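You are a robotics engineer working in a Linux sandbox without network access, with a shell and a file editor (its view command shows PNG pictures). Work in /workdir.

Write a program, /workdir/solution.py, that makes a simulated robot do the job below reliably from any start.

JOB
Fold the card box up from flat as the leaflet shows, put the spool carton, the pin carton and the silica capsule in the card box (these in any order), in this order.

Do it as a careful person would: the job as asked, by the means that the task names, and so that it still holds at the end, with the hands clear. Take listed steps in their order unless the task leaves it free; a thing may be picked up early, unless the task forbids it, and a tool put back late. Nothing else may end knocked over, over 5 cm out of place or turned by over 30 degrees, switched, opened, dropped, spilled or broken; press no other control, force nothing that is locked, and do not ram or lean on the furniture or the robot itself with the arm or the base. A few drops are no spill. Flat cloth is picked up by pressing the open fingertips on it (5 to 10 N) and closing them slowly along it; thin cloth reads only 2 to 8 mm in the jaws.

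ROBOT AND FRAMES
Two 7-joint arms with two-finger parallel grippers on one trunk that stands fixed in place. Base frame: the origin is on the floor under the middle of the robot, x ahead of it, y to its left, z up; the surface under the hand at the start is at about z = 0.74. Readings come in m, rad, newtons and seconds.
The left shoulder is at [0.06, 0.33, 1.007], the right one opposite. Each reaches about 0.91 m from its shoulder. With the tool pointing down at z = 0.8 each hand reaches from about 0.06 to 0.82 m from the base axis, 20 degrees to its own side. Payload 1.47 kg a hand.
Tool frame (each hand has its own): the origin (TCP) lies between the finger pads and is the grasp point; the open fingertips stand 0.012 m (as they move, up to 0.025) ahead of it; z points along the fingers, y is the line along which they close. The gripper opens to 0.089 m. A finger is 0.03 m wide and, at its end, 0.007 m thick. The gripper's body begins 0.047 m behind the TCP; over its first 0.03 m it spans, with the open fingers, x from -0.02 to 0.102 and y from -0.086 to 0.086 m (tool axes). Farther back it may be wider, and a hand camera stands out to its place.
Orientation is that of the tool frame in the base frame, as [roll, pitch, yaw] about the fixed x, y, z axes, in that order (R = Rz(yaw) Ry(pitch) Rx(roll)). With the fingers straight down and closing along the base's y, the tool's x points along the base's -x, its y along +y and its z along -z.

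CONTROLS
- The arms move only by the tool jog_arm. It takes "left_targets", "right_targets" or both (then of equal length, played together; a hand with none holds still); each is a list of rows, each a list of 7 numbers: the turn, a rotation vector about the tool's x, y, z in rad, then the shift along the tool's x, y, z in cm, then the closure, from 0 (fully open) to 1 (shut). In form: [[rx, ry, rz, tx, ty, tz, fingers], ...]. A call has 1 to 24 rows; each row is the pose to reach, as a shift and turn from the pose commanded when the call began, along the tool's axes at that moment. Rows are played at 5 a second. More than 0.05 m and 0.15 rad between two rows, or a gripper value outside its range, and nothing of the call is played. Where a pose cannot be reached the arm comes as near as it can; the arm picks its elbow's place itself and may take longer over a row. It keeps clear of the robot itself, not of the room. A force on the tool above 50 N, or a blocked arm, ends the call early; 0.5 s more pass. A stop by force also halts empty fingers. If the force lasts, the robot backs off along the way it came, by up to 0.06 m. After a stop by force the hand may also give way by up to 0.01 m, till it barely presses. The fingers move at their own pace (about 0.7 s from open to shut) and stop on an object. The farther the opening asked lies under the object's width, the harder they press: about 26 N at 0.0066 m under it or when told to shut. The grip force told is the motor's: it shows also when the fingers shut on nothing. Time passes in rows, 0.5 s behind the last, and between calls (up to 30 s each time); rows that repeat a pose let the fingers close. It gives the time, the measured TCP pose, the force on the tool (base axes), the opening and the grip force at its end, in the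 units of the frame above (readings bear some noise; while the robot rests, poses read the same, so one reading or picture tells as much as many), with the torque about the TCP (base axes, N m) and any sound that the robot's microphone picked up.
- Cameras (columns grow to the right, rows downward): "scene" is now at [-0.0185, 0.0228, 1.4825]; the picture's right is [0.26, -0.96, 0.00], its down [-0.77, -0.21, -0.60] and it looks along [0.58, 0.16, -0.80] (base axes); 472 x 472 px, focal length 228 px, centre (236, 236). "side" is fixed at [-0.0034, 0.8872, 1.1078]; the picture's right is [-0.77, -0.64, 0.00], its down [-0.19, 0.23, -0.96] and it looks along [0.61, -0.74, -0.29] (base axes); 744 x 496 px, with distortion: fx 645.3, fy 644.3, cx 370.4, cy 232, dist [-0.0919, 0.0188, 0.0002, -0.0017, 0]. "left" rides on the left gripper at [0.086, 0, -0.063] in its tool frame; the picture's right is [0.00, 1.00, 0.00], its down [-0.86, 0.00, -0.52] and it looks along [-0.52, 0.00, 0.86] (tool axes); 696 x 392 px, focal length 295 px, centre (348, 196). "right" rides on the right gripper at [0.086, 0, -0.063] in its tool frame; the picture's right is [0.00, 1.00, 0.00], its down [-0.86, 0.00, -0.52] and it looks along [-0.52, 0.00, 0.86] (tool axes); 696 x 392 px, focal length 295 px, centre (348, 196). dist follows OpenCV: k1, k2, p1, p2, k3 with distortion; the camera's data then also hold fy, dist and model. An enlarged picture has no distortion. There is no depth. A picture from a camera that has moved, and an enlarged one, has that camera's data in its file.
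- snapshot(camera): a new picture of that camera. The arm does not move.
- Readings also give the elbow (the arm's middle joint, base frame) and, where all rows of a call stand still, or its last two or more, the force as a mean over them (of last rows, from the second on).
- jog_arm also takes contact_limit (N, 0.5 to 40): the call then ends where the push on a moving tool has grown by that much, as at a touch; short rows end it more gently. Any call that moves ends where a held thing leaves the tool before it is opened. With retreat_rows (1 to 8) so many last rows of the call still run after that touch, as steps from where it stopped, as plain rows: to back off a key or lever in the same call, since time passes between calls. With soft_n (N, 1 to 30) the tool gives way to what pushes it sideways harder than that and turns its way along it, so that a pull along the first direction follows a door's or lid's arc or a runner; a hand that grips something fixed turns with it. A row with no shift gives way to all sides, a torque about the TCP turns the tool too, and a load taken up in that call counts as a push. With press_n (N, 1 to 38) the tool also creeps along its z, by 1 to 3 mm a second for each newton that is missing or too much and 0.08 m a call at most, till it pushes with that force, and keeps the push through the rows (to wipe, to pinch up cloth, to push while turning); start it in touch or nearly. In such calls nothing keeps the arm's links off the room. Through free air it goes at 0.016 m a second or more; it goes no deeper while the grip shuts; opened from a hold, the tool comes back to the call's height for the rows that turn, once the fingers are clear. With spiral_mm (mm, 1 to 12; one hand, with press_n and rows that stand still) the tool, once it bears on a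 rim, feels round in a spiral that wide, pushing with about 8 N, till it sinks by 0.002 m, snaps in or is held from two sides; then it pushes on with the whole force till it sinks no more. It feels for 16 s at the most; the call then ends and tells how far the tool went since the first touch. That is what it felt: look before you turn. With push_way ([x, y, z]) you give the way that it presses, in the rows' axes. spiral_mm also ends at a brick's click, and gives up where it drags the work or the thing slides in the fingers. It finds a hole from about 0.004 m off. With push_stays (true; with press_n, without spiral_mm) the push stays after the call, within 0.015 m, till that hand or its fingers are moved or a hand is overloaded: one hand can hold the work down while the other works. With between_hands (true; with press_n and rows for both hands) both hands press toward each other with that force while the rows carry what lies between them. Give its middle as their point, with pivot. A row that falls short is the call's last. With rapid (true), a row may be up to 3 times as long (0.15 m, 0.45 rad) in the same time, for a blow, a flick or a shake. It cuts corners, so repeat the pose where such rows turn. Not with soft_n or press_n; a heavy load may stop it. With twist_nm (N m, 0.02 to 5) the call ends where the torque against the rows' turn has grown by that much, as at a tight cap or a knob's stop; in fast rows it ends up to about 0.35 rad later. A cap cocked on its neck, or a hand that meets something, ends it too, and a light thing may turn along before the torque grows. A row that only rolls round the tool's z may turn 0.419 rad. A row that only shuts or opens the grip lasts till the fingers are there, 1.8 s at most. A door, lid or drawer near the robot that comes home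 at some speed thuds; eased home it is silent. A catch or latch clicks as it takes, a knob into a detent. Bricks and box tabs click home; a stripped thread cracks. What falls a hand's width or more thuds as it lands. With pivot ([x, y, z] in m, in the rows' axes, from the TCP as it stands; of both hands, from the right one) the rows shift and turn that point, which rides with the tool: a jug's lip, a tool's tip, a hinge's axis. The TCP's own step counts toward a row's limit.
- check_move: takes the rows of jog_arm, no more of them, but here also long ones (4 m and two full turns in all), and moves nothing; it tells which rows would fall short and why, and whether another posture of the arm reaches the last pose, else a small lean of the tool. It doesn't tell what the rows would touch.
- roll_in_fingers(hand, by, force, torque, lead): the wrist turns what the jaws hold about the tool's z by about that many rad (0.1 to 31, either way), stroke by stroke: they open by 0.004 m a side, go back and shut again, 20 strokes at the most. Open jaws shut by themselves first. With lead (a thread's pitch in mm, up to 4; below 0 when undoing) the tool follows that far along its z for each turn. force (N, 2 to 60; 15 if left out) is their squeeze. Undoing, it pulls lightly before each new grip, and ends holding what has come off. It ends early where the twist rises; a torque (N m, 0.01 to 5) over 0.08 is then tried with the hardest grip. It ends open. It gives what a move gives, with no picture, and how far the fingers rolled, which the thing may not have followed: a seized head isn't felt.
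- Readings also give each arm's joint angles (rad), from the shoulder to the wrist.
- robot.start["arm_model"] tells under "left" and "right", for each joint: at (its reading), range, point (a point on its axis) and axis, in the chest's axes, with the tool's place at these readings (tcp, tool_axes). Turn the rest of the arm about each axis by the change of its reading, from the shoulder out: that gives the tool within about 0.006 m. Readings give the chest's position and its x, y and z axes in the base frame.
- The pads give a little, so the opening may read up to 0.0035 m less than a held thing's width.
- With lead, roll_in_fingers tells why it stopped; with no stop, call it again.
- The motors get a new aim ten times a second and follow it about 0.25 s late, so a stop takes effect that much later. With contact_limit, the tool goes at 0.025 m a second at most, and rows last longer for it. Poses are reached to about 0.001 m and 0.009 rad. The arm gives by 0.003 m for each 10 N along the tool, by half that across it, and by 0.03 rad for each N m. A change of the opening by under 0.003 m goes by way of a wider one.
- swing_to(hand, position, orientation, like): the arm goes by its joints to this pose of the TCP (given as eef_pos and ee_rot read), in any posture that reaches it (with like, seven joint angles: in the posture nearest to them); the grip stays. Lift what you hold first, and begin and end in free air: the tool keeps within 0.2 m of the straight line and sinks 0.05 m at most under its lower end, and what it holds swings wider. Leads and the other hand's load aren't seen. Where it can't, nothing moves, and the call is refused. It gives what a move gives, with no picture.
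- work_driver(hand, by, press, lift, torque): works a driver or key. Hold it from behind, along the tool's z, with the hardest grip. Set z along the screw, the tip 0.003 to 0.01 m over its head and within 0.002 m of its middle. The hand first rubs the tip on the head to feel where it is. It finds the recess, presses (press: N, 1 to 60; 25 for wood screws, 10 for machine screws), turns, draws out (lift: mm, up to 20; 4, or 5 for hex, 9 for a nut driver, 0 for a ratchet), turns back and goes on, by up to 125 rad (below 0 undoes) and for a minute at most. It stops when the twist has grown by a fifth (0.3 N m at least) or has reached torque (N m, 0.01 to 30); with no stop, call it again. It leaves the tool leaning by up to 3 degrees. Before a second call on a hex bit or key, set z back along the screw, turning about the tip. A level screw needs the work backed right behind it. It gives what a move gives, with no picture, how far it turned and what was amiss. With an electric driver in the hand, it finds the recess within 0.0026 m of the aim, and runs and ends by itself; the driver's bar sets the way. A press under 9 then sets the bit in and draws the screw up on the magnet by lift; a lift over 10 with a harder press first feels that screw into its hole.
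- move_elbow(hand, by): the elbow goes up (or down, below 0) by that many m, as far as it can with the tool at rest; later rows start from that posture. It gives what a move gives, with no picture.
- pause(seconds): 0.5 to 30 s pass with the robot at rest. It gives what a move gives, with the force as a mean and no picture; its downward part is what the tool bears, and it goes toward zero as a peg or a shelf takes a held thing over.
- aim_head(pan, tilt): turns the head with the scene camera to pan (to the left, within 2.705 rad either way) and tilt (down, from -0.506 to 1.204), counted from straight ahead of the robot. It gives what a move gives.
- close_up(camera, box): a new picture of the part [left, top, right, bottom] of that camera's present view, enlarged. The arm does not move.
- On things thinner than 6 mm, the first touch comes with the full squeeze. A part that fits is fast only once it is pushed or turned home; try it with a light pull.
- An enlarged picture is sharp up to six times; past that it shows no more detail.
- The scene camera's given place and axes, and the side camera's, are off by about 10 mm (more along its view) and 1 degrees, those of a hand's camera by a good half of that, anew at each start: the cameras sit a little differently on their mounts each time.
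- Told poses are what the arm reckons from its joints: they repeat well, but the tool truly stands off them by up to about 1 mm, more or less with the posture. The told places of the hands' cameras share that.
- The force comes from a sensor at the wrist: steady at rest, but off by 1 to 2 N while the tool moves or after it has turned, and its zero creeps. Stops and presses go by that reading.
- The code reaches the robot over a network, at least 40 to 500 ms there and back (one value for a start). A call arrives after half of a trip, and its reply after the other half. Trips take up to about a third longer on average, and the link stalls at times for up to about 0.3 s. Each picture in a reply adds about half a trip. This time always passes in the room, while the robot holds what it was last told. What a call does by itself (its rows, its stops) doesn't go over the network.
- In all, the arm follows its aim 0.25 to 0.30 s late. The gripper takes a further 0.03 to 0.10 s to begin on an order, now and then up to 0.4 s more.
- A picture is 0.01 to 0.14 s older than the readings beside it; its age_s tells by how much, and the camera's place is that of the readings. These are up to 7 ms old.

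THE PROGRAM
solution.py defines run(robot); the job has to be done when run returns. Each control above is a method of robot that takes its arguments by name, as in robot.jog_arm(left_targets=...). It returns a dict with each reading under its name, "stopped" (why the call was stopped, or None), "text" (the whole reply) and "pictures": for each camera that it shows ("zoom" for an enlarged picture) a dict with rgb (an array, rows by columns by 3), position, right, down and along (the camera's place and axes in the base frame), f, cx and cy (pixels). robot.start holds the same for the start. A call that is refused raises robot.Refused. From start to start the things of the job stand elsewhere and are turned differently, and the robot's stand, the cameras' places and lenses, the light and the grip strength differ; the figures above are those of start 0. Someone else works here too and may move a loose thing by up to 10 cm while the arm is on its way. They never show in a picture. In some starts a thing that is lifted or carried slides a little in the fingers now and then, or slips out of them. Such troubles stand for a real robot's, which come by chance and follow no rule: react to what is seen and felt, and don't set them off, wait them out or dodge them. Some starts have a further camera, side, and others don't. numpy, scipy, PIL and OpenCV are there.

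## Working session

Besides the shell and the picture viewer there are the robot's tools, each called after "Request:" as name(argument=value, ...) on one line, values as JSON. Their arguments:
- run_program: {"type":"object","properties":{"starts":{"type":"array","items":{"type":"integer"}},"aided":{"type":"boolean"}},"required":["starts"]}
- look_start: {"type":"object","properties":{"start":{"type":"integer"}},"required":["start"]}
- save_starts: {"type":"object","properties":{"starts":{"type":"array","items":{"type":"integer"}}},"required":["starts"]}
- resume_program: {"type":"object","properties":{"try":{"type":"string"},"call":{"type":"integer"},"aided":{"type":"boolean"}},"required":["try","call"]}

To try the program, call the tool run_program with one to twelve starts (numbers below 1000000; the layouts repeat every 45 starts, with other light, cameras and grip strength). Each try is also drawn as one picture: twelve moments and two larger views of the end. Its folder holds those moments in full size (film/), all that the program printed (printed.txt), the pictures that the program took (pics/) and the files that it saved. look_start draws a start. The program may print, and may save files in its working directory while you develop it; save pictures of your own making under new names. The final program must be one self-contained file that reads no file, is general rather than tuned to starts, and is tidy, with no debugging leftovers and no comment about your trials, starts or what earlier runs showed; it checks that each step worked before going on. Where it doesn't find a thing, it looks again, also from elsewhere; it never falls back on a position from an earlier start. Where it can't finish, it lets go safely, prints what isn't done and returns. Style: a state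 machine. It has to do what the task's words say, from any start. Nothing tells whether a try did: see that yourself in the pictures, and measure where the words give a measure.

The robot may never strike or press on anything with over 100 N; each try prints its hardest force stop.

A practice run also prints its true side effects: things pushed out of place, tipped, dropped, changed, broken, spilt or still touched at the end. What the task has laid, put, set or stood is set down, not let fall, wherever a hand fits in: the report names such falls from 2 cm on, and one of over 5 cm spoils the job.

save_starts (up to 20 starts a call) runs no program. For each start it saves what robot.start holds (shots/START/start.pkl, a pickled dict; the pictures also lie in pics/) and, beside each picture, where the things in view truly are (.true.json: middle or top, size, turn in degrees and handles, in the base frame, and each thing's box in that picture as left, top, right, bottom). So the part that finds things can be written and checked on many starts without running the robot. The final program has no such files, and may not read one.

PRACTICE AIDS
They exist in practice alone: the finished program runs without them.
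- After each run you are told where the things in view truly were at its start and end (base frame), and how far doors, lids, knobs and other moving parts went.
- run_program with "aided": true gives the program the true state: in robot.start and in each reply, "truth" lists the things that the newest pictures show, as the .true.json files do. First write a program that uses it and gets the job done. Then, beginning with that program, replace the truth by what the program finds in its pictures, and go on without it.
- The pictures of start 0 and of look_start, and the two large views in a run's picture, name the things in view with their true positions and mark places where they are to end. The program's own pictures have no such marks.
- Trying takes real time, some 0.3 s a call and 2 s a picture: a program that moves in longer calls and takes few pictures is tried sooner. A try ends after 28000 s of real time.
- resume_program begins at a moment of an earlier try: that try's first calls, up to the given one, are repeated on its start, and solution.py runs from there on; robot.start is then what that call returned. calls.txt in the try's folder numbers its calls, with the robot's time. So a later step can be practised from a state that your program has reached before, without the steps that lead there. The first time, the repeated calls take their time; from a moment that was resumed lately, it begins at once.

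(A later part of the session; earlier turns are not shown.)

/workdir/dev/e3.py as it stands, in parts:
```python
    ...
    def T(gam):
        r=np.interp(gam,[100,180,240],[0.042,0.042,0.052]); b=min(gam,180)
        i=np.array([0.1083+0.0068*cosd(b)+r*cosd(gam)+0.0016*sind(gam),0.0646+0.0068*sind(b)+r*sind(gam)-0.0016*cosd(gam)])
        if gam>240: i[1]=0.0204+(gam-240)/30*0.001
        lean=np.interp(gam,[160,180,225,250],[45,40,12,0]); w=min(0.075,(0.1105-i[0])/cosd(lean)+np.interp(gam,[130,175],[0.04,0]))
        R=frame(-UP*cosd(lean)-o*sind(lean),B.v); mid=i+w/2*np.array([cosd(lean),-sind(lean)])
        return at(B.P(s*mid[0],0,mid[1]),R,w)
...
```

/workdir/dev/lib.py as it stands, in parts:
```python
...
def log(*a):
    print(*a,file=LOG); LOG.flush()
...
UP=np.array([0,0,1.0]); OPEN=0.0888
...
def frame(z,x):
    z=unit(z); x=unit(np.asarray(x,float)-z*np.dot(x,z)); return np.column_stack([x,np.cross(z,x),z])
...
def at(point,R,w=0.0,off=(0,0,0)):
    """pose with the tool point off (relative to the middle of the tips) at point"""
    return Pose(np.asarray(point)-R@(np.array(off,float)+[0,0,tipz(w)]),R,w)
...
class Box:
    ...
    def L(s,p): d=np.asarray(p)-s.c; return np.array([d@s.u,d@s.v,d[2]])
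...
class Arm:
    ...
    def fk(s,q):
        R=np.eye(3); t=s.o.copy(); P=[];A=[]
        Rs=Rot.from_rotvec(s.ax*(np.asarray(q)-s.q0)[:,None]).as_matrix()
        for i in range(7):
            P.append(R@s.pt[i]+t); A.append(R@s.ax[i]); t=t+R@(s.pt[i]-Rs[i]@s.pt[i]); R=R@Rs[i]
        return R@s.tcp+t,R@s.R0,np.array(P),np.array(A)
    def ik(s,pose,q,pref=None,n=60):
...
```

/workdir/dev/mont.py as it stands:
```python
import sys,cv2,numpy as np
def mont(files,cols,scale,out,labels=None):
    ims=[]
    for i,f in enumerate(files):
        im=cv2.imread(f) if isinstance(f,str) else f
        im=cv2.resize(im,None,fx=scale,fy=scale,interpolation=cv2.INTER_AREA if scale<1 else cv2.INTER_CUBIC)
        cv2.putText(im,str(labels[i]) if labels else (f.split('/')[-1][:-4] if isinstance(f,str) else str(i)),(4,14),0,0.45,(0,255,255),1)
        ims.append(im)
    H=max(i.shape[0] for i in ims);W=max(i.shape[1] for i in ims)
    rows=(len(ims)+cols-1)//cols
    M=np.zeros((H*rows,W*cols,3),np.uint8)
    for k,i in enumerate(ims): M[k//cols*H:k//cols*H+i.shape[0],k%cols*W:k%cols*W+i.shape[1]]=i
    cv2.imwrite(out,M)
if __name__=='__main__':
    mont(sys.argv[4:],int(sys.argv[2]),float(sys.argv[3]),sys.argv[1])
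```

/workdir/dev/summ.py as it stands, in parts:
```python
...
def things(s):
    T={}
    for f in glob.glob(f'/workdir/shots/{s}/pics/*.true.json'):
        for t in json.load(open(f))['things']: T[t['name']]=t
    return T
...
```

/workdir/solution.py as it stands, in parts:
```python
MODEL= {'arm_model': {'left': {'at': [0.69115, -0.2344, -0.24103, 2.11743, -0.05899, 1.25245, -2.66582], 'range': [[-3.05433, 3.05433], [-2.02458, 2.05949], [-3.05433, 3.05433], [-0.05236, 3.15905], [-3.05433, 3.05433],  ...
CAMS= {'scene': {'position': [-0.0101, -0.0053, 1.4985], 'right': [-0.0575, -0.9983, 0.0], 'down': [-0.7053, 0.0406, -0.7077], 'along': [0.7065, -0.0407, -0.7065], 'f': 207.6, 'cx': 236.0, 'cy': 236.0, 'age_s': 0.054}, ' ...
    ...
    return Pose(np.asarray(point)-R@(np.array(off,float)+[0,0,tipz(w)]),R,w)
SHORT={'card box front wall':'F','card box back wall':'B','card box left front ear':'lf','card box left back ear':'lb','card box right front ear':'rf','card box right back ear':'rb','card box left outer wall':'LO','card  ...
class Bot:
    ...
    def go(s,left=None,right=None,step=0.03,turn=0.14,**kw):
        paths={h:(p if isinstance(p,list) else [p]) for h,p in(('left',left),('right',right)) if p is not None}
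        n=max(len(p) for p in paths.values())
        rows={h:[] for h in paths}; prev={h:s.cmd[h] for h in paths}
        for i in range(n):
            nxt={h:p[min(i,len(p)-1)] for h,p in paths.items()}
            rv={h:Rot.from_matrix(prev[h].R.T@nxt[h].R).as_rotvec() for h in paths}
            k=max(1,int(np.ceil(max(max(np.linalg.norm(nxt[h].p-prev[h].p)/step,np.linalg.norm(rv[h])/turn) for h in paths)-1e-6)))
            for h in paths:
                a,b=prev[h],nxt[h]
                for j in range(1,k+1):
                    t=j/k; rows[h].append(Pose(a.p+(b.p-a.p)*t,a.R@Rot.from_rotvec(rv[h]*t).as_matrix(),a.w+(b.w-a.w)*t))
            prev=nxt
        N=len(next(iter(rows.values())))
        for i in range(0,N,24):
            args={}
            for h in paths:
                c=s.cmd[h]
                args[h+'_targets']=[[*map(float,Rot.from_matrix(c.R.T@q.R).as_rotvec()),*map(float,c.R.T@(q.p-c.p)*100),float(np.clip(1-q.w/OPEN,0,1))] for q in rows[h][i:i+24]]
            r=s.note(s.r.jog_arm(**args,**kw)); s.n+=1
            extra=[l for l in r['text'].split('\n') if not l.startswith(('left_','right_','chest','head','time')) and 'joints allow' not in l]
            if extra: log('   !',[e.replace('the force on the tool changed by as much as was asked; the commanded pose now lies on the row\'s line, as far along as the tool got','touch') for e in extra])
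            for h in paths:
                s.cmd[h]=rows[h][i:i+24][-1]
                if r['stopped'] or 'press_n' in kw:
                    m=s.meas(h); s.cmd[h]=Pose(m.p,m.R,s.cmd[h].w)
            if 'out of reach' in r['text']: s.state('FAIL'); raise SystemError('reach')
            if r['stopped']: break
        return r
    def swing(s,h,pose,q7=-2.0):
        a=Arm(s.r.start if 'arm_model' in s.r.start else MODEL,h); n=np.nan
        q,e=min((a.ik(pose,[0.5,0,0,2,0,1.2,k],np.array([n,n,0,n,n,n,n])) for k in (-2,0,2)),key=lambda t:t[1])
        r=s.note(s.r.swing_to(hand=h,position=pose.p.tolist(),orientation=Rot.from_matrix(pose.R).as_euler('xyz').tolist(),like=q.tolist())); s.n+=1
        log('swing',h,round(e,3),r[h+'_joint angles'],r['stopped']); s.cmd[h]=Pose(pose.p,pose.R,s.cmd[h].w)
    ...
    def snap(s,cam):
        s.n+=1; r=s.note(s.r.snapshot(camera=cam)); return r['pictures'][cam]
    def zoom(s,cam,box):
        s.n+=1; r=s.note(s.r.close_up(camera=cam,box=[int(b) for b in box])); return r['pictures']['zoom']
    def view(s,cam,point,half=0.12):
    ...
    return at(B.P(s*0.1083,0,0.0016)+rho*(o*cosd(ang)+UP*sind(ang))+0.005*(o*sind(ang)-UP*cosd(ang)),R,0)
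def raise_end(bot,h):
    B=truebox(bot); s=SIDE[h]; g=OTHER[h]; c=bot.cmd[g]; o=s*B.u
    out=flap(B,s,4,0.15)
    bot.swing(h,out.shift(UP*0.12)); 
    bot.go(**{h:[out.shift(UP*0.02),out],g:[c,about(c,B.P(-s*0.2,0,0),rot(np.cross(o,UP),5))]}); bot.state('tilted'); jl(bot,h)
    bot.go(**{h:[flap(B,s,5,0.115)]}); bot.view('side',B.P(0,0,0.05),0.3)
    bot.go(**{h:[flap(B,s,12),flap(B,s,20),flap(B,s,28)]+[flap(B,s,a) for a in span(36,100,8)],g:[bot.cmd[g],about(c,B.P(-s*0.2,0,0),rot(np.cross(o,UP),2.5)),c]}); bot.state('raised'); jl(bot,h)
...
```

View /workdir/dev/m.png

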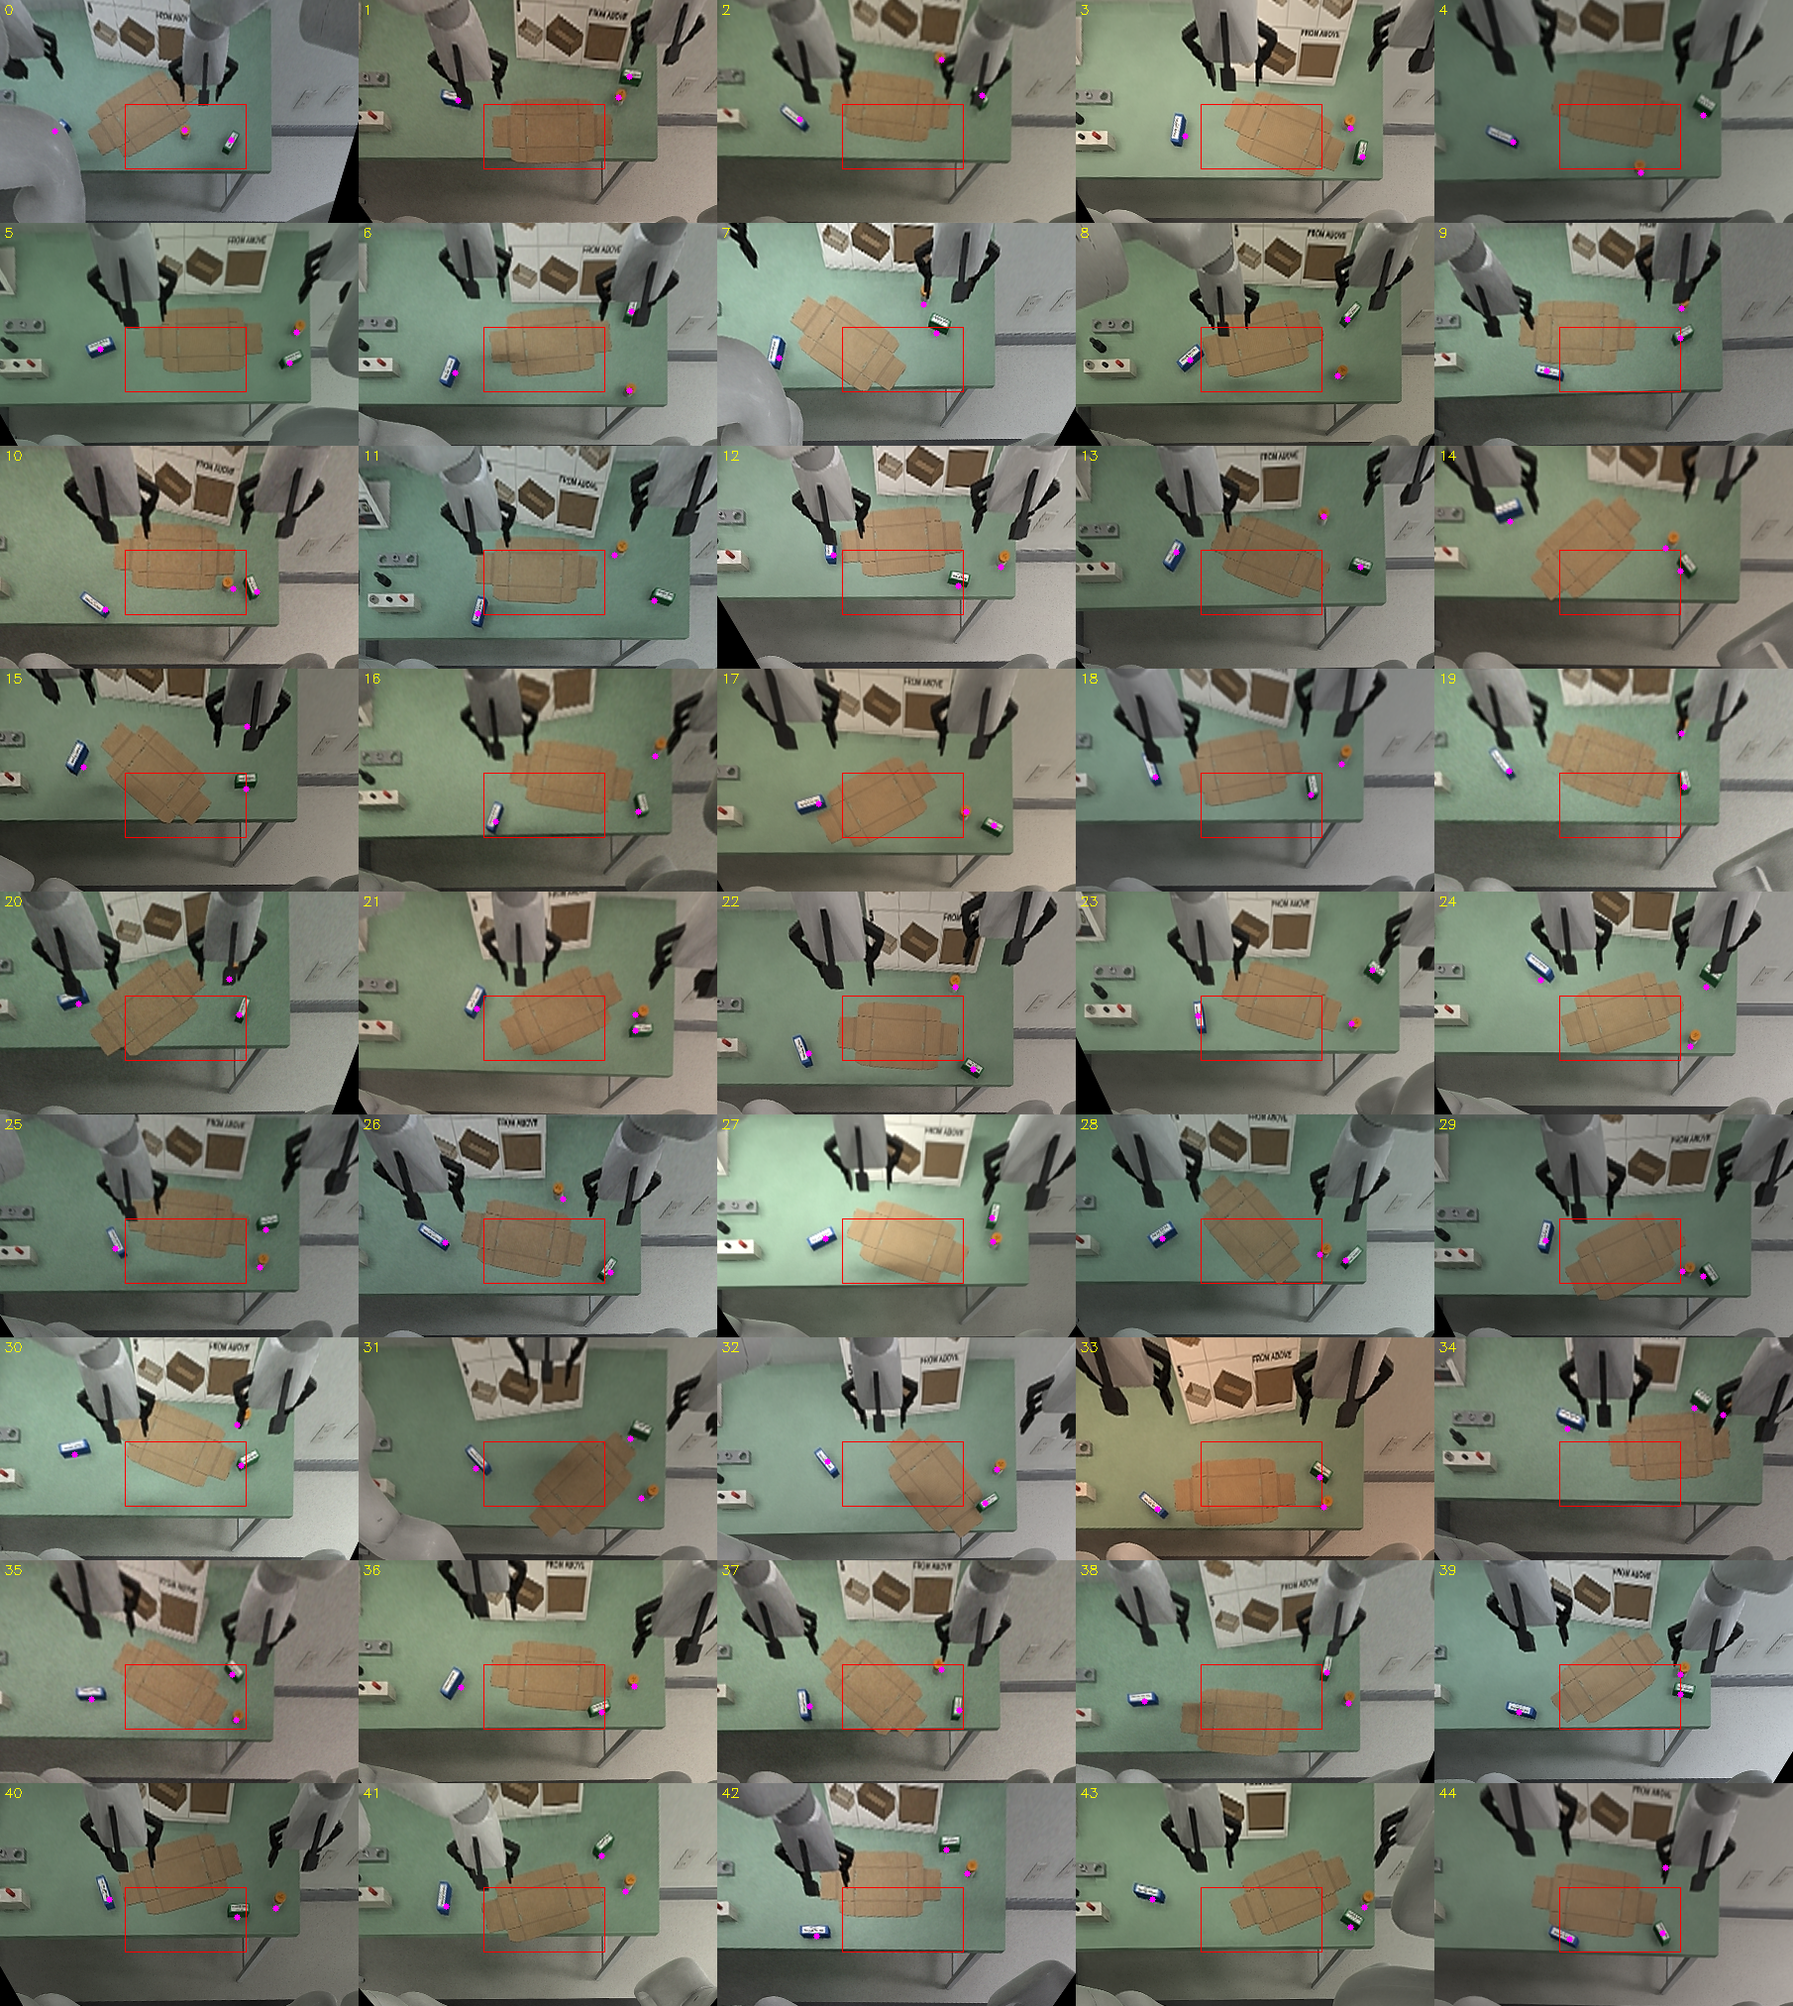

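```bash
cd /workdir; cat > dev/k2.py <<'P'
import sys,os,pickle; os.chdir('/tmp'); exec(open('/workdir/dev/lib.py').read())
st=pickle.load(open('/workdir/shots/31/start.pkl','rb'))
a=Arm(st,'right'); print(a.lim); n=np.nan
print(a.fk(np.zeros(7))[2], a.fk(np.zeros(7))[0])
u=np.array([0,1.,0]); v=np.array([1.,0,0])
for xe in (0.26,0.32,0.44):
  for yc in (-0.1,0,0.1):
    for side,lean in ((0.2,25),(0.45,28),(0.8,28)):
      out=[]
      for cam in (1,-1):
        R=frame(-UP+side*u+np.tan(np.radians(lean))*v,cam*v)
        p=at([xe+0.093-0.0666-0.075,yc-0.02,0.74-0.025],R,0,(0.015*cam,0,0))
        q,e=min((a.ik(p,[0.5,0,0,2,0,1.2,k],np.array([n,n,0,n,n,n,n])) for k in (-2,0,2)),key=lambda t:t[1])
        out.append(f"{np.round(q,1)} {e:.3f} W{np.round(a.fk(q)[2][5],2)}")
      print(xe,yc,side,lean,*out)
P
python3 dev/k2.py; ls runs/016_start22/film runs/016_start22/pics | head -30
```

```text
[[-3.0543  3.0543]
 [-2.0246  2.0595]
 [-3.0543  3.0543]
 [-0.0524  3.1591]
 [-3.0543  3.0543]
 [-1.6581  3.1067]
 [-3.0543  3.0543]]
[[ 0.0599 -0.33    1.0069]
 [ 0.0599 -0.33    1.0069]
 [ 0.0599 -0.33    1.2999]
 [ 0.1124 -0.33    1.2999]
 [ 0.0349 -0.33    1.6425]
 [ 0.0349 -0.33    1.6425]
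 [-0.0411 -0.33    1.7395]] [-0.0411 -0.3299  1.8893]
0.26 -0.1 0.2 25 [ 1.7  0.3  0.   3.2  0.8 -0.6  1. ] 0.000 W[ 0.05 -0.23  0.92] [-0.4 -1.   1.7  3.1 -0.9 -0.7 -0.7] 0.000 W[ 0.14 -0.22  0.96]
0.26 -0.1 0.45 28 [-0.3 -1.7  2.1  3.2 -0.5 -1.4  2.9] 0.004 W[ 0.15 -0.24  0.95] [-0.3 -1.7  2.1  3.2 -0.5 -1.4 -0.2] 0.004 W[ 0.15 -0.24  0.95]
0.26 -0.1 0.8 28 [ 1.  -0.  -0.   3.2  3.1  0.8 -2. ] 0.039 W[ 0.13 -0.22  0.96] [-0.5 -1.8  2.5  3.1  0.2 -1.7 -0.2] 0.024 W[ 0.16 -0.3   0.92]
0.26 0 0.2 25 [ 1.7  0.4  0.   2.7  1.3 -0.5  0.4] 0.000 W[ 0.02 -0.09  0.92] [-0.4 -1.5  1.7  2.7 -1.3 -1.1  0. ] 0.000 W[ 0.15 -0.07  0.98]
0.26 0 0.45 28 [ 1.6  0.5  0.   3.   0.7 -0.8  1.1] 0.000 W[ 0.05 -0.17  0.89] [ 1.2  0.1  0.   2.8 -2.3  0.4  0.5] 0.000 W[ 0.14 -0.1   0.97]
0.26 0 0.8 28 [ 1.4  0.8 -0.   3.   0.3 -1.4  1.4] 0.000 W[ 0.08 -0.23  0.85] [ 1.4  0.8  0.   3.   0.3 -1.4 -1.8] 0.000 W[ 0.08 -0.23  0.85]
0.26 0.1 0.2 25 [-0.8 -0.5  2.2  2.6 -0.5 -0.   2. ] 0.000 W[ 0.12 -0.04  0.95] [ 1.3  0.3  0.   2.4 -1.4  0.4 -0.4] 0.000 W[ 0.15 -0.    0.97]
0.26 0.1 0.45 28 [ 2.4  0.7 -0.9  2.3  2.9 -0.  -0.9] 0.000 W[0.04 0.05 0.94] [ 1.3  0.3  0.   2.5 -2.1  0.4  0.3] 0.000 W[ 0.15 -0.01  0.97]
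0.26 0.1 0.8 28 [ 1.5  0.7 -0.   2.7  0.4 -1.   1.3] 0.000 W[ 0.07 -0.12  0.85] [ 1.3  0.3  0.   2.6 -2.7  0.5  1. ] 0.000 W[ 0.13 -0.04  0.96]
0.32 -0.1 0.2 25 [-0.8 -1.3  1.8  3.  -0.9 -1.1  2.4] 0.000 W[ 0.2  -0.22  0.96] [ 0.8  0.1  0.   2.9 -2.4  0.3  0.1] 0.000 W[ 0.21 -0.17  0.98]
0.32 -0.1 0.45 28 [ 1.   0.6  0.   3.1  0.2 -1.2  1. ] 0.000 W[ 0.1  -0.27  0.89] [ 1.   0.6  0.   3.1  0.2 -1.2 -2.2] 0.000 W[ 0.1  -0.27  0.89]
0.32 -0.1 0.8 28 [ 2.1 -1.9 -2.3  3.1  0.2 -1.5 -1. ] 0.000 W[ 0.11 -0.21  0.93] [ 0.7  0.  -0.   3.   2.8  0.7  1.1] 0.000 W[ 0.18 -0.23  0.96]
0.32 0 0.2 25 [ 1.   0.2  0.   2.6 -1.9  0.3  2.9] 0.000 W[ 0.21 -0.09  0.98] [ 1.   0.2  0.   2.6 -1.9  0.3 -0.2] 0.000 W[ 0.21 -0.09  0.98]
0.32 0 0.45 28 [ 1.3  0.5  0.   2.9  0.4 -0.8  1. ] 0.000 W[ 0.1  -0.17  0.89] [ 1.3  0.5  0.   2.9  0.5 -0.8 -2.1] 0.000 W[ 0.1  -0.17  0.89]
0.32 0 0.8 28 [ 1.   0.7  0.   2.9  0.  -1.3  1.1] 0.000 W[ 0.12 -0.22  0.85] [ 1.   0.7 -0.   2.9  0.  -1.3 -2. ] 0.000 W[ 0.13 -0.22  0.85]
0.32 0.1 0.2 25 [ 1.1  0.4  0.   2.4 -1.5  0.3  2.6] 0.000 W[ 0.21 -0.01  0.97] [ 1.1  0.4  0.   2.4 -1.5  0.3 -0.5] 0.000 W[ 0.21 -0.01  0.97]
0.32 0.1 0.45 28 [ 1.5  0.5  0.   2.6  0.8 -0.6  0.8] 0.000 W[ 0.09 -0.06  0.89] [ 1.1  0.4  0.   2.4 -2.2  0.3  0.3] 0.000 W[ 0.21 -0.01  0.97]
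0.32 0.1 0.8 28 [ 1.2  0.7  0.   2.7  0.2 -1.   1.2] 0.000 W[ 0.13 -0.12  0.85] [ 1.3  0.7  0.   2.7  0.2 -1.  -1.9] 0.000 W[ 0.13 -0.12  0.85]
0.44 -0.1 0.2 25 [ 0.7  0.3  0.   2.9  0.3 -0.6  0.5] 0.000 W[ 0.2  -0.2   0.92] [ 0.5  0.3  0.   2.5 -2.6  0.1  0.1] 0.000 W[ 0.33 -0.17  0.98]
0.44 -0.1 0.45 28 [ 0.5  0.5  0.   2.9 -0.2 -0.9  0.7] 0.000 W[ 0.21 -0.25  0.89] [ 0.6  0.2 -0.   2.6  2.9  0.3  0.9] 0.000 W[ 0.3  -0.17  0.97]
0.44 -0.1 0.8 28 [ 0.4  0.2 -0.   2.7  2.5  0.6 -1.9] 0.000 W[ 0.29 -0.22  0.96] [ 0.4  0.2 -0.   2.7  2.5  0.6  1.3] 0.000 W[ 0.29 -0.22  0.96]
0.44 0 0.2 25 [ 0.7  0.4 -0.   2.4 -2.   0.1  2.8] 0.000 W[ 0.33 -0.1   0.97] [ 0.7  0.4 -0.   2.4 -2.   0.1 -0.4] 0.000 W[ 0.33 -0.1   0.97]
0.44 0 0.45 28 [ 0.8  0.5  0.   2.7  0.1 -0.7  0.8] 0.000 W[ 0.21 -0.16  0.89] [ 0.8  0.5 -0.   2.7  0.1 -0.7 -2.3] 0.000 W[ 0.21 -0.16  0.89]
0.44 0 0.8 28 [ 0.7  0.3 -0.   2.5  2.8  0.5 -1.9] 0.000 W[ 0.29 -0.12  0.96] [ 0.7  0.3 -0.   2.5  2.8  0.5  1.3] 0.000 W[ 0.29 -0.12  0.96]
0.44 0.1 0.2 25 [ 0.9  0.5 -0.   2.2 -1.5  0.2  2.4] 0.000 W[ 0.32 -0.02  0.96] [ 0.9  0.5 -0.   2.2 -1.5  0.2 -0.8] 0.000 W[ 0.32 -0.02  0.96]
0.44 0.1 0.45 28 [ 1.1  0.6 -0.   2.5  0.4 -0.5  0.7] 0.000 W[ 0.21 -0.05  0.89] [ 0.9  0.5  0.   2.2 -2.5  0.2  0.3] 0.000 W[ 0.33 -0.01  0.97]
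0.44 0.1 0.8 28 [ 0.9  0.5 -0.   2.3  3.   0.4 -1.9] 0.000 W[ 0.3  -0.02  0.96] [ 0.9  0.5 -0.   2.3  3.   0.4  1.2] 0.000 W[ 0.3  -0.02  0.96]
runs/016_start22/film:
00_0s.png
01_5s.png
02_11s.png
03_11s.png
04_17s.png
05_23s.png
06_29s.png
07_34s.png
08_41s.png
09_41s.png
10_49s.png
11_49s.png

runs/016_start22/pics:
000_left.json
000_left.png
000_right.json
000_right.png
000_scene.json
000_scene.png
000_side.json
000_side.png
```

```bash
cd /workdir; python3 - <<'P'
import sys,glob; sys.path.insert(0,'dev')
from mont import mont
f=[x for s in (31,22,38,11,32,0) for x in glob.glob(f'shots/{s}/pics/*side.png')]+glob.glob('shots/31/pics/*scene.png')+glob.glob('shots/31/pics/*left.png')+glob.glob('shots/22/pics/*left.png')
print(f); mont(f,3,0.8,'dev/m.png')
P
```

```text
['shots/31/pics/000_side.png', 'shots/22/pics/000_side.png', 'shots/38/pics/000_side.png', 'shots/11/pics/000_side.png', 'shots/32/pics/000_side.png', 'shots/0/pics/000_side.png', 'shots/31/pics/000_scene.png', 'shots/31/pics/000_left.png', 'shots/22/pics/000_left.png']
```

View /workdir/dev/m.png

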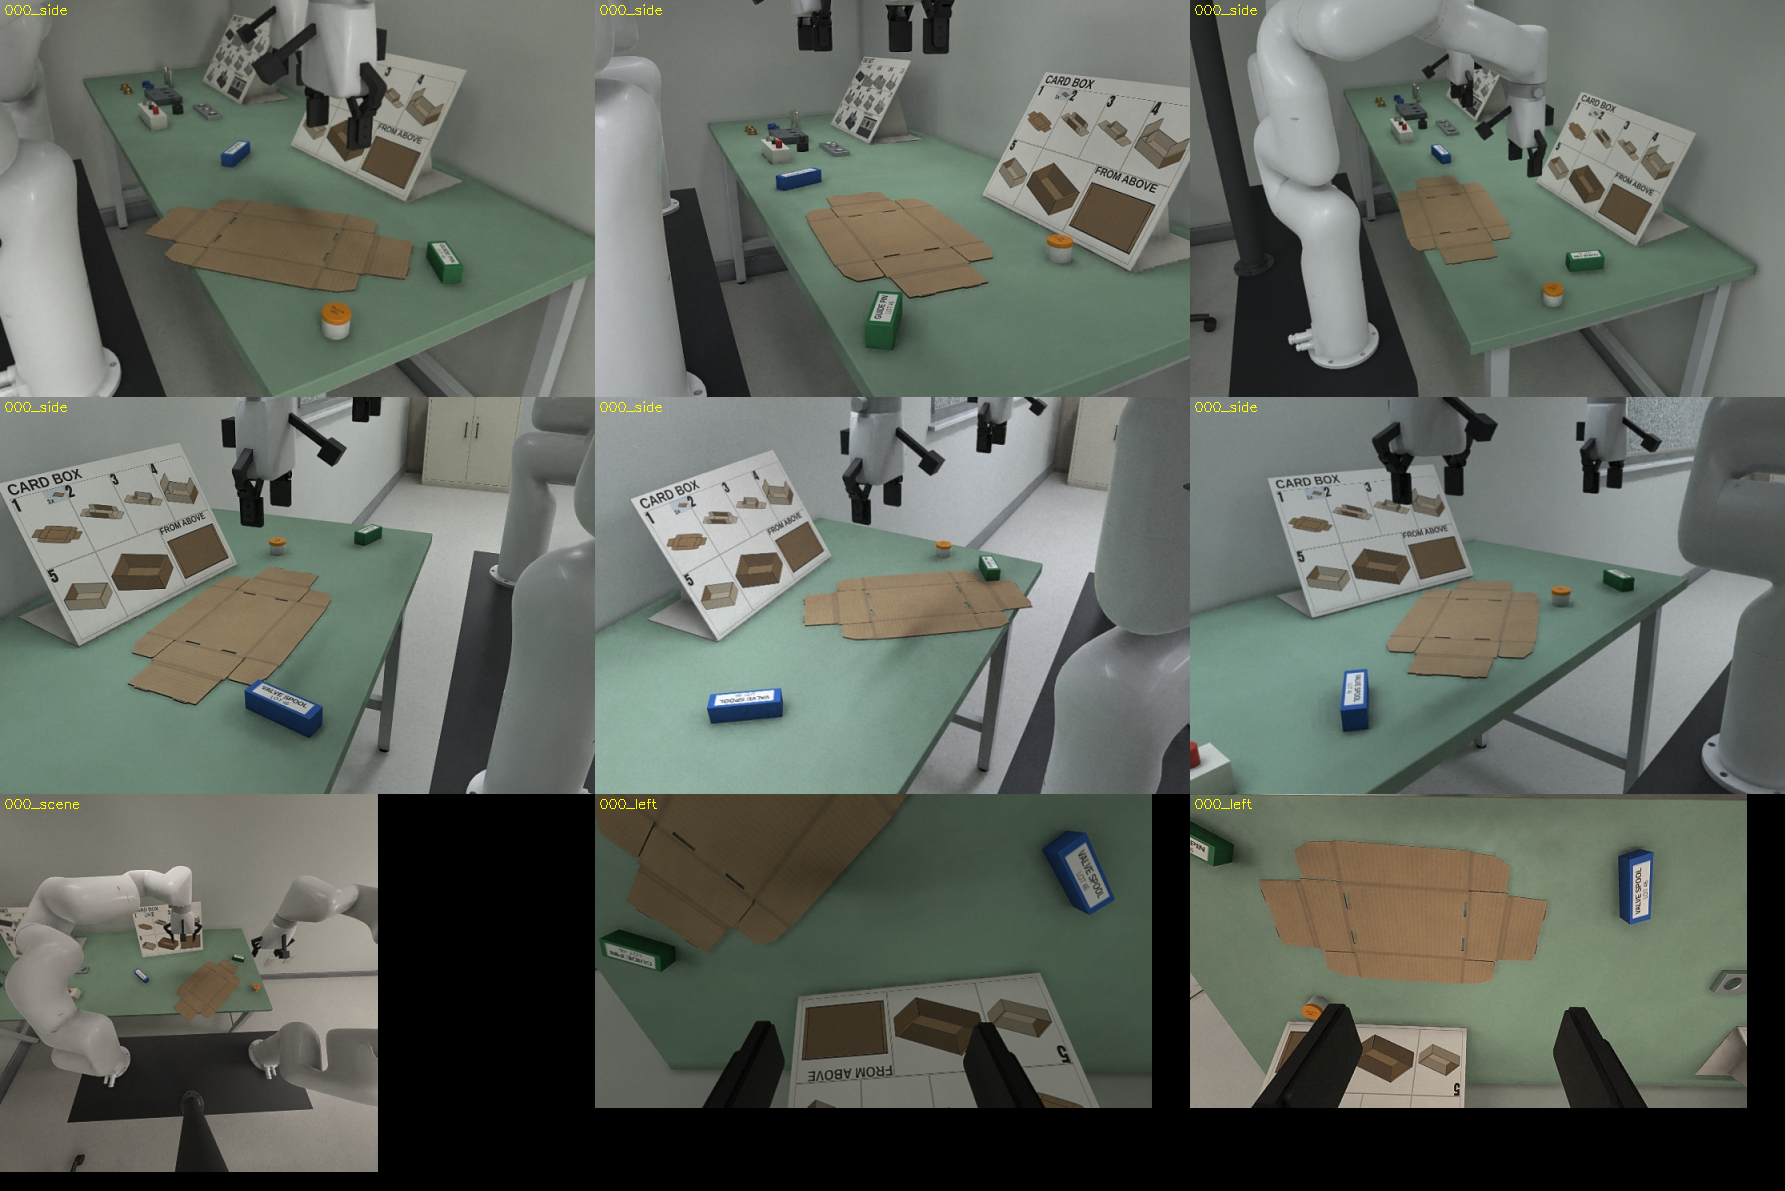

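```bash
cd /workdir; cat runs/020_start1/pics/167_zoom.json; echo; cat runs/020_start1/pics/000_side.json; echo; cat > dev/col.py <<'P'
import pickle,sys,numpy as np,cv2
sys.path.insert(0,'/workdir/dev'); from summ import things
np.set_printoptions(precision=2,suppress=True,linewidth=200)
S={}
def proj(c,p):
    d=np.array(p)-c['position']; z=d@c['along']; return np.stack([c['cx']+c['f']*(d@c['right'])/z-.5,c['cy']+c['f']*(d@c['down'])/z-.5],-1)
for s in range(48):
    st=pickle.load(open(f'shots/{s}/start.pkl','rb')); T=things(s)
    if s==0: print({k:v for k,v in st['pictures']['left'].items() if k!='rgb'},[k for k in st], T['silica capsule'],T['spool carton'])
    for cam in('scene','left','right'):
        c=st['pictures'][cam]; L=np.log(cv2.GaussianBlur(c['rgb'].astype('f'),(0,0),0.8)+4); a=L[...,0]-L[...,1]; b=L[...,2]-L[...,1]
        g=(a+b<-0.25)&(a<-0.02)&(a+b>-0.9)
        if g.mean()<0.03: continue
        a0,b0=np.median(a[g]),np.median(b[g]); S.setdefault('table0',[]).append([a0,b0,np.median(L[...,1][g])]); a-=a0; b-=b0; l=L[...,1]-np.median(L[...,1][g])
        F=np.stack([a,b,l],-1)
        er=lambda m,k=5:cv2.erode(m.astype('B'),np.ones((k,k)))>0
        def add(n,m):
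            if m.sum()>15: S.setdefault(n,[]).extend(F[m][np.random.randint(0,m.sum(),100)])
        add('table',er(g,7))
        def near(n,r):
            m=np.zeros(a.shape,'B'); p=np.array(T[n]['centre']); z=(p-c['position'])@c['along']
            if z>0.1: cv2.circle(m,tuple(proj(c,p).astype(int)),int(r*c['f']/z),1,-1)
            return m>0
        add('card',er(near('card box',0.1)&(a>0.35)&(b<0)))
        add('grey',er((a>0.1)&(b>0.1)&(l>-0.7),7))
        add('black',er((l<-1.0),7))
        if cam!='scene':
            add('blue',er(near('spool carton',0.07)&(b>0.4)))
            add('green',er(near('pin carton',0.06)&(a<-0.2),3))
            add('orange',er(near('silica capsule',0.035)&(b<-0.5),3))
for k,v in S.items(): print(k,len(v),*[np.percentile(np.array(v)[:,i],[0.5,5,50,95,99.5]) for i in range(3)])
P
python3 dev/col.py
```

```text
{"position": [0.2814, -0.8452, 1.0578], "right": [0.9245, -0.3811, 0.0], "down": [-0.0795, -0.1928, -0.978], "along": [0.3727, 0.9042, -0.2086], "f": 1956.0, "cx": 598.6, "cy": 71.8, "age_s": 0.053}

{'position': array([0.41, 0.39, 1.08]), 'right': array([ 0.,  1., -0.]), 'down': array([ 0.86, -0.  ,  0.52]), 'along': array([ 0.52, -0.  , -0.86]), 'f': 294.9, 'cx': 348.0, 'cy': 196.0, 'age_s': 0.111} ['stopped', 'text', 'time', 'left_eef_pos', 'left_ee_rot', 'left_wrist_force', 'left_torque', 'left_grip_width', 'left_finger_force', 'left_joint angles', 'left_elbow', 'right_eef_pos', 'right_ee_rot', 'right_wrist_force', 'right_torque', 'right_grip_width', 'right_finger_force', 'right_joint angles', 'right_elbow', 'chest position', 'chest axes', 'head pan, tilt', 'pictures', 'arm_model'] {'name': 'silica capsule', 'centre': [0.524, 0.003, 0.757], 'size': [0.04, 0.04, 0.034], 'yaw': -169.0, 'tilt': 0, 'foot_top_z': [0.74, 0.774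], 'box': [0, 117, 36, 159]} {'name': 'spool carton', 'centre': [0.52, 0.528, 0.756], 'size': [0.032, 0.108, 0.032], 'yaw': 51.0, 'tilt': 0, 'foot_top_z': [0.74, 0.772], 'box': [416, 83, 516, 179]}
table0 143 [-0.28 -0.23 -0.16 -0.1  -0.05] [-0.25 -0.23 -0.16 -0.1  -0.07] [4.52 4.68 4.89 5.12 5.3 ]
table 14300 [-0.03 -0.02 -0.    0.02  0.03] [-0.03 -0.02 -0.    0.02  0.03] [-0.37 -0.17  0.01  0.14  0.22]
grey 14300 [0.13 0.14 0.17 0.19 0.2 ] [0.1  0.11 0.12 0.15 0.17] [-0.63 -0.33  0.13  0.39  0.52]
black 14300 [0.01 0.08 0.16 0.2  0.25] [-0.04  0.01  0.1   0.18  0.22] [-2.9  -2.23 -1.44 -1.12 -1.04]
blue 5800 [-0.54 -0.47 -0.37 -0.24 -0.19] [0.55 0.59 0.64 0.7  0.73] [-1.45 -1.24 -0.94 -0.38 -0.28]
orange 7600 [0.55 0.58 0.63 0.66 0.68] [-1.19 -1.04 -0.82 -0.58 -0.53] [-0.84 -0.67 -0.21 -0.09 -0.02]
green 8000 [-0.77 -0.69 -0.55 -0.4  -0.34] [-0.45 -0.41 -0.33 -0.22 -0.19] [-1.37 -1.19 -0.86 -0.21 -0.15]
card 1000 [0.35 0.35 0.36 0.37 0.37] [-0.16 -0.15 -0.13 -0.12 -0.11] [-0.31 -0.26 -0.13 -0.08 -0.06]cat: runs/020_start1/pics/000_side.json: No such file or directory
```

```bash
cd /workdir; cat > dev/main.py <<'P'
"""Folds the card box up from flat and puts the two cartons and the capsule into it.

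The flat blank is slid over the table's front edge so that a finger gets under a long
wall. Lengths are in metres and angles in degrees. In the box's own frame u runs along
its length to the robot's left, v away from the robot and z up from the table.
"""
import re
from collections import Counter

import cv2
import numpy as np
from scipy.optimize import least_squares
from scipy.spatial.transform import Rotation

TABLE_Z = 0.74
AHEAD, LEFT, UP = np.eye(3)
SIDE = {"left": 1, "right": -1}
OTHER = {"left": "right", "right": "left"}
FRONT, BACK = -1, 1

OPEN = 0.0888                       # widest opening of a gripper
FINGER = 0.015                      # half the width of a finger
CLEAR = 0.17                        # height from which a hand may swing over the work

CARD = 0.0032                       # thickness of the card
WALL, WALL_EDGE = 0.0666, 0.1298    # creases and edges of the blank, from its middle
EAR, EAR_TIP = 0.1049, 0.1678
OUTER, TOP, INNER, INNER_EDGE = 0.1083, 0.1713, 0.1781, 0.2403
RIM = TOP - OUTER + CARD            # height of the folded box

CAPSULE = "silica capsule"
ITEMS = {                           # length, width, height; tint; place along u in the box
    "spool carton": {"size": (0.108, 0.032, 0.032), "tint": (-0.37, 0.64), "place": 0.047},
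    "pin carton": {"size": (0.080, 0.032, 0.032), "tint": (-0.55, -0.33), "place": -0.047},
    CAPSULE: {"size": (0.040, 0.040, 0.034), "tint": (0.63, -0.82), "place": 0.0},
}
CAP_HEIGHT = 0.010


class Setback(Exception):
    """A step did not go as planned."""


# ---------------------------------------------------------------- geometry

def cos(angle):
    return np.cos(np.radians(angle))


def sin(angle):
    return np.sin(np.radians(angle))


def unit(vector):
    return np.asarray(vector, float) / np.linalg.norm(vector)


def level(angle):
    """The level direction with this bearing."""
    return AHEAD * cos(angle) + LEFT * sin(angle)


def bearing(vector):
    return np.degrees(np.arctan2(vector[1], vector[0]))


def wrap(angle, period=360):
    return (angle + period / 2) % period - period / 2


def span(start, end, step):
    return np.linspace(start, end, 2 + int(abs(end - start) / step))


def rotation(axis, angle):
    return Rotation.from_rotvec(unit(axis) * np.radians(angle)).as_matrix()


def tool_axes(fingers, camera):
    """Tool orientation with the fingers along one direction and the camera toward another."""
    z = unit(fingers)
    x = unit(camera - z * (camera @ z))
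    return np.column_stack([x, np.cross(z, x), z])


def beyond(local, half_length, half_width):
    """How far points lie outside a rectangle round their origin."""
    return np.linalg.norm(np.maximum(np.abs(local[..., :2]) - [half_length, half_width], 0), axis=-1)


class Pose:
    """Place and axes of a tool, with the opening of its fingers."""

    def __init__(self, place, axes, width):
        self.place, self.axes, self.width = np.asarray(place, float), axes, width

    @classmethod
    def of_tips(cls, point, axes, width=0.0, corner=0):
        """The pose with the fingertips' middle (or their corner on the +x or -x side) at a point."""
        ahead = np.sqrt(0.055 ** 2 - (width / 2 - 0.0089) ** 2) - 0.030
        return cls(point - axes @ [corner * FINGER, 0, ahead], axes, width)

    def shifted(self, by):
        return Pose(self.place + by, self.axes, self.width)

    def raised(self, by):
        return self.shifted(UP * by)

    def opened(self, width):
        return Pose(self.place, self.axes, width)

    def turned(self, pivot, axis, angle):
        turn = rotation(axis, angle)
        return Pose(pivot + turn @ (self.place - pivot), turn @ self.axes, self.width)

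    def turn_to(self, other):
        return Rotation.from_matrix(self.axes.T @ other.axes).as_rotvec()

    def toward(self, other, part):
        return Pose(self.place + (other.place - self.place) * part,
                    self.axes @ Rotation.from_rotvec(self.turn_to(other) * part).as_matrix(),
                    self.width + (other.width - self.width) * part)


# ---------------------------------------------------------------- the box and the items

class Panel:
    """A flat piece of the blank, hinged to its parent by a crease."""

    def __init__(self, corners, parent=None, outward=None, crease=0.0):
        self.parent, self.outward, self.crease = parent, outward, crease
        corners = np.column_stack([corners, np.zeros(len(corners))])
        faces = np.array([-UP, UP])[:, None] * CARD / 2
        self.solid = (corners + faces).reshape(-1, 3)
        points, tangents = [], []
        for start, end in zip(corners, np.roll(corners, -1, axis=0)):
            count = max(1, round(np.linalg.norm(end - start) / 0.008))
            points += [start + (end - start) * (i + 0.5) / count for i in range(count)]
            tangents += [unit(end - start) * 0.001] * count
        points = np.array(points)
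        # For each point of the edge: lower face, upper face, a step along the edge, the panel's middle.
        self.edge = np.stack([*(points + faces), points + faces[0] + tangents,
                              np.broadcast_to(corners.mean(0), points.shape)], axis=1)


def make_panels():
    def strip(start, end, half):
        return np.array([(start, -half), (end, -half), (end, half), (start, half)])

    panels = {"floor": Panel(strip(-OUTER, OUTER, WALL))}
    ear = np.array([(EAR, 0.070), (0.164, 0.070), (EAR_TIP, 0.074), (EAR_TIP, 0.1125),
                    (0.1435, 0.125), (EAR, 0.128)])
    for wall in (FRONT, BACK):
        panels["wall", wall] = Panel(strip(WALL, WALL_EDGE, EAR)[:, ::-1] * wall, "floor", (0, wall, 0), WALL)
    for end in SIDE.values():
        out = (end, 0, 0)
        for wall in (FRONT, BACK):
            panels["ear", end, wall] = Panel(ear * [end, wall], ("wall", wall), out, EAR)
        panels["outer", end] = Panel(strip(OUTER, TOP, 0.0682) * end, "floor", out, OUTER)
        panels["top", end] = Panel(strip(TOP, INNER, 0.064) * end, ("outer", end), out, TOP)
        panels["inner", end] = Panel(strip(INNER, INNER_EDGE, 0.0613) * end, ("top", end), out, INNER)
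    return panels


PANELS = make_panels()
CREASES = [name for name, panel in PANELS.items() if panel.parent]


class Box:
    """Where the box lies ("x", "y", "yaw") and how far each crease is folded."""

    def __init__(self, values):
        self.values = {**dict.fromkeys(CREASES, 0.0), **values}
        self.centre = np.array([self["x"], self["y"], TABLE_Z])
        self.u, self.v = level(self["yaw"] + 90), level(self["yaw"])
        self.axes = np.column_stack([self.u, self.v, UP])

    def __getitem__(self, name):
        return self.values[name]

    def but(self, changes):
        return Box({**self.values, **changes})

    def toward(self, other, part):
        return self.but({key: self[key] + (other[key] - self[key]) * part for key in ("x", "y", "yaw")})

    def facing_robot(self):
        """The same box, named so that its front wall is the one nearer to the robot."""
        if abs(wrap(self["yaw"])) <= 90:
            return self.but({"yaw": wrap(self["yaw"])})
        swapped = {(name[0], *(-sign for sign in name[1:])): self[name] for name in CREASES}
        return self.but({**swapped, "yaw": wrap(self["yaw"], 180)})

    def point(self, u, v, z):
        return self.centre + self.axes @ [u, v, z]

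    def local(self, points):
        return (points - self.centre) @ self.axes

    def folded(self, part):
        """The "solid" or the "edge" points of every panel, in the base frame."""
        frames = {"floor": (self.axes, self.point(0, 0, CARD / 2))}
        for name in CREASES:
            panel, angle = PANELS[name], self[name]
            out = np.array(panel.outward)
            lift = np.outer(UP, out) - np.outer(out, UP)
            fold = np.eye(3) + sin(angle) * lift + (1 - cos(angle)) * lift @ lift
            axes, origin = frames[panel.parent]
            frames[name] = (axes @ fold, origin + axes @ (out - fold @ out) * panel.crease)
        return [getattr(PANELS[name], part) @ axes.T + origin for name, (axes, origin) in frames.items()]


class Item:
    """A thing to pack: the middle of its underside and the bearing of its length."""

    def __init__(self, name, foot, yaw):
        self.name, self.foot, self.yaw = name, np.asarray(foot, float), yaw
        self.length, self.width, self.height = ITEMS[name]["size"]
        self.axes = rotation(UP, yaw)

    def solid(self, coloured=False):
        """Its corners; with coloured, only those of the part that bears its tint."""
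        if self.name == CAPSULE:
            plan = [level(angle) * self.width / 2 for angle in range(0, 360, 15)]
        else:
            plan = [self.axes @ [a * self.length / 2, b * self.width / 2, 0] for a in (-1, 0, 1) for b in (-1, 1)]
        low = self.height - CAP_HEIGHT if coloured and self.name == CAPSULE else 0
        return np.array([self.foot + corner + UP * z for corner in plan for z in (low, self.height)])

    def distance(self, points):
        return beyond((points - self.foot) @ self.axes, self.length / 2, self.width / 2)


# ---------------------------------------------------------------- pictures

def sample(image, pixels):
    """The image's values at these (column, row) places; 0 outside it."""
    grid = (pixels.reshape(len(pixels), -1, 2) - 0.5).astype(np.float32)
    return cv2.remap(image.astype(np.float32), grid, None, cv2.INTER_LINEAR).reshape(pixels.shape[:-1])


def disc(radius):
    return cv2.getStructuringElement(cv2.MORPH_ELLIPSE, (2 * max(1, round(radius)) + 1,) * 2)


class Camera:
    """What has been learnt about a camera: how it is off its told place, and the table's colour in it."""

    def __init__(self, turn, shift):
        self.spread = np.repeat([turn, shift], 3)
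        self.error = np.zeros(6)
        self.table_colour = np.array([-0.16, -0.16])


class View:
    """A picture, with its pixels sorted by their tint: log red and log blue over green, less the table's."""

    def __init__(self, camera, picture):
        self.camera = camera
        self.place = np.array(picture["position"], float)
        self.axes = np.column_stack([picture["right"], picture["down"], picture["along"]])
        self.focal, self.centre = picture["f"], np.array([picture["cx"], picture["cy"]])
        logs = np.log(cv2.GaussianBlur(np.asarray(picture["rgb"], np.float32), (0, 0), 0.8) + 4)
        self.light = logs.mean(axis=2)
        colour = logs[..., ::2] - logs[..., 1:2]
        for reach in (0.16, 0.08, 0.04):
            near = np.linalg.norm(colour - camera.table_colour, axis=2) < reach
            if near.mean() > 0.08:
                camera.table_colour = np.median(colour[near], axis=0)
        self.tint = colour - camera.table_colour
        warmth = self.tint[..., 0] - self.tint[..., 1]
        self.card = np.clip(warmth / 0.46, 0, 1) * (warmth < 0.95)
        self.table = np.linalg.norm(self.tint, axis=2) < 0.09

    def true_frame(self):
        error = self.camera.error
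        return self.place + self.axes @ error[3:], self.axes @ Rotation.from_rotvec(error[:3]).as_matrix()

    def project(self, points):
        place, axes = self.true_frame()
        local = (points - place) @ axes
        return self.centre + self.focal * local[..., :2] / np.maximum(local[..., 2:], 0.01)

    def ground(self, pixels, height=0.0):
        """Where the rays through these pixels meet a level plane over the table."""
        place, axes = self.true_frame()
        rays = np.column_stack([(pixels - self.centre) / self.focal, np.ones(len(pixels))]) @ axes.T
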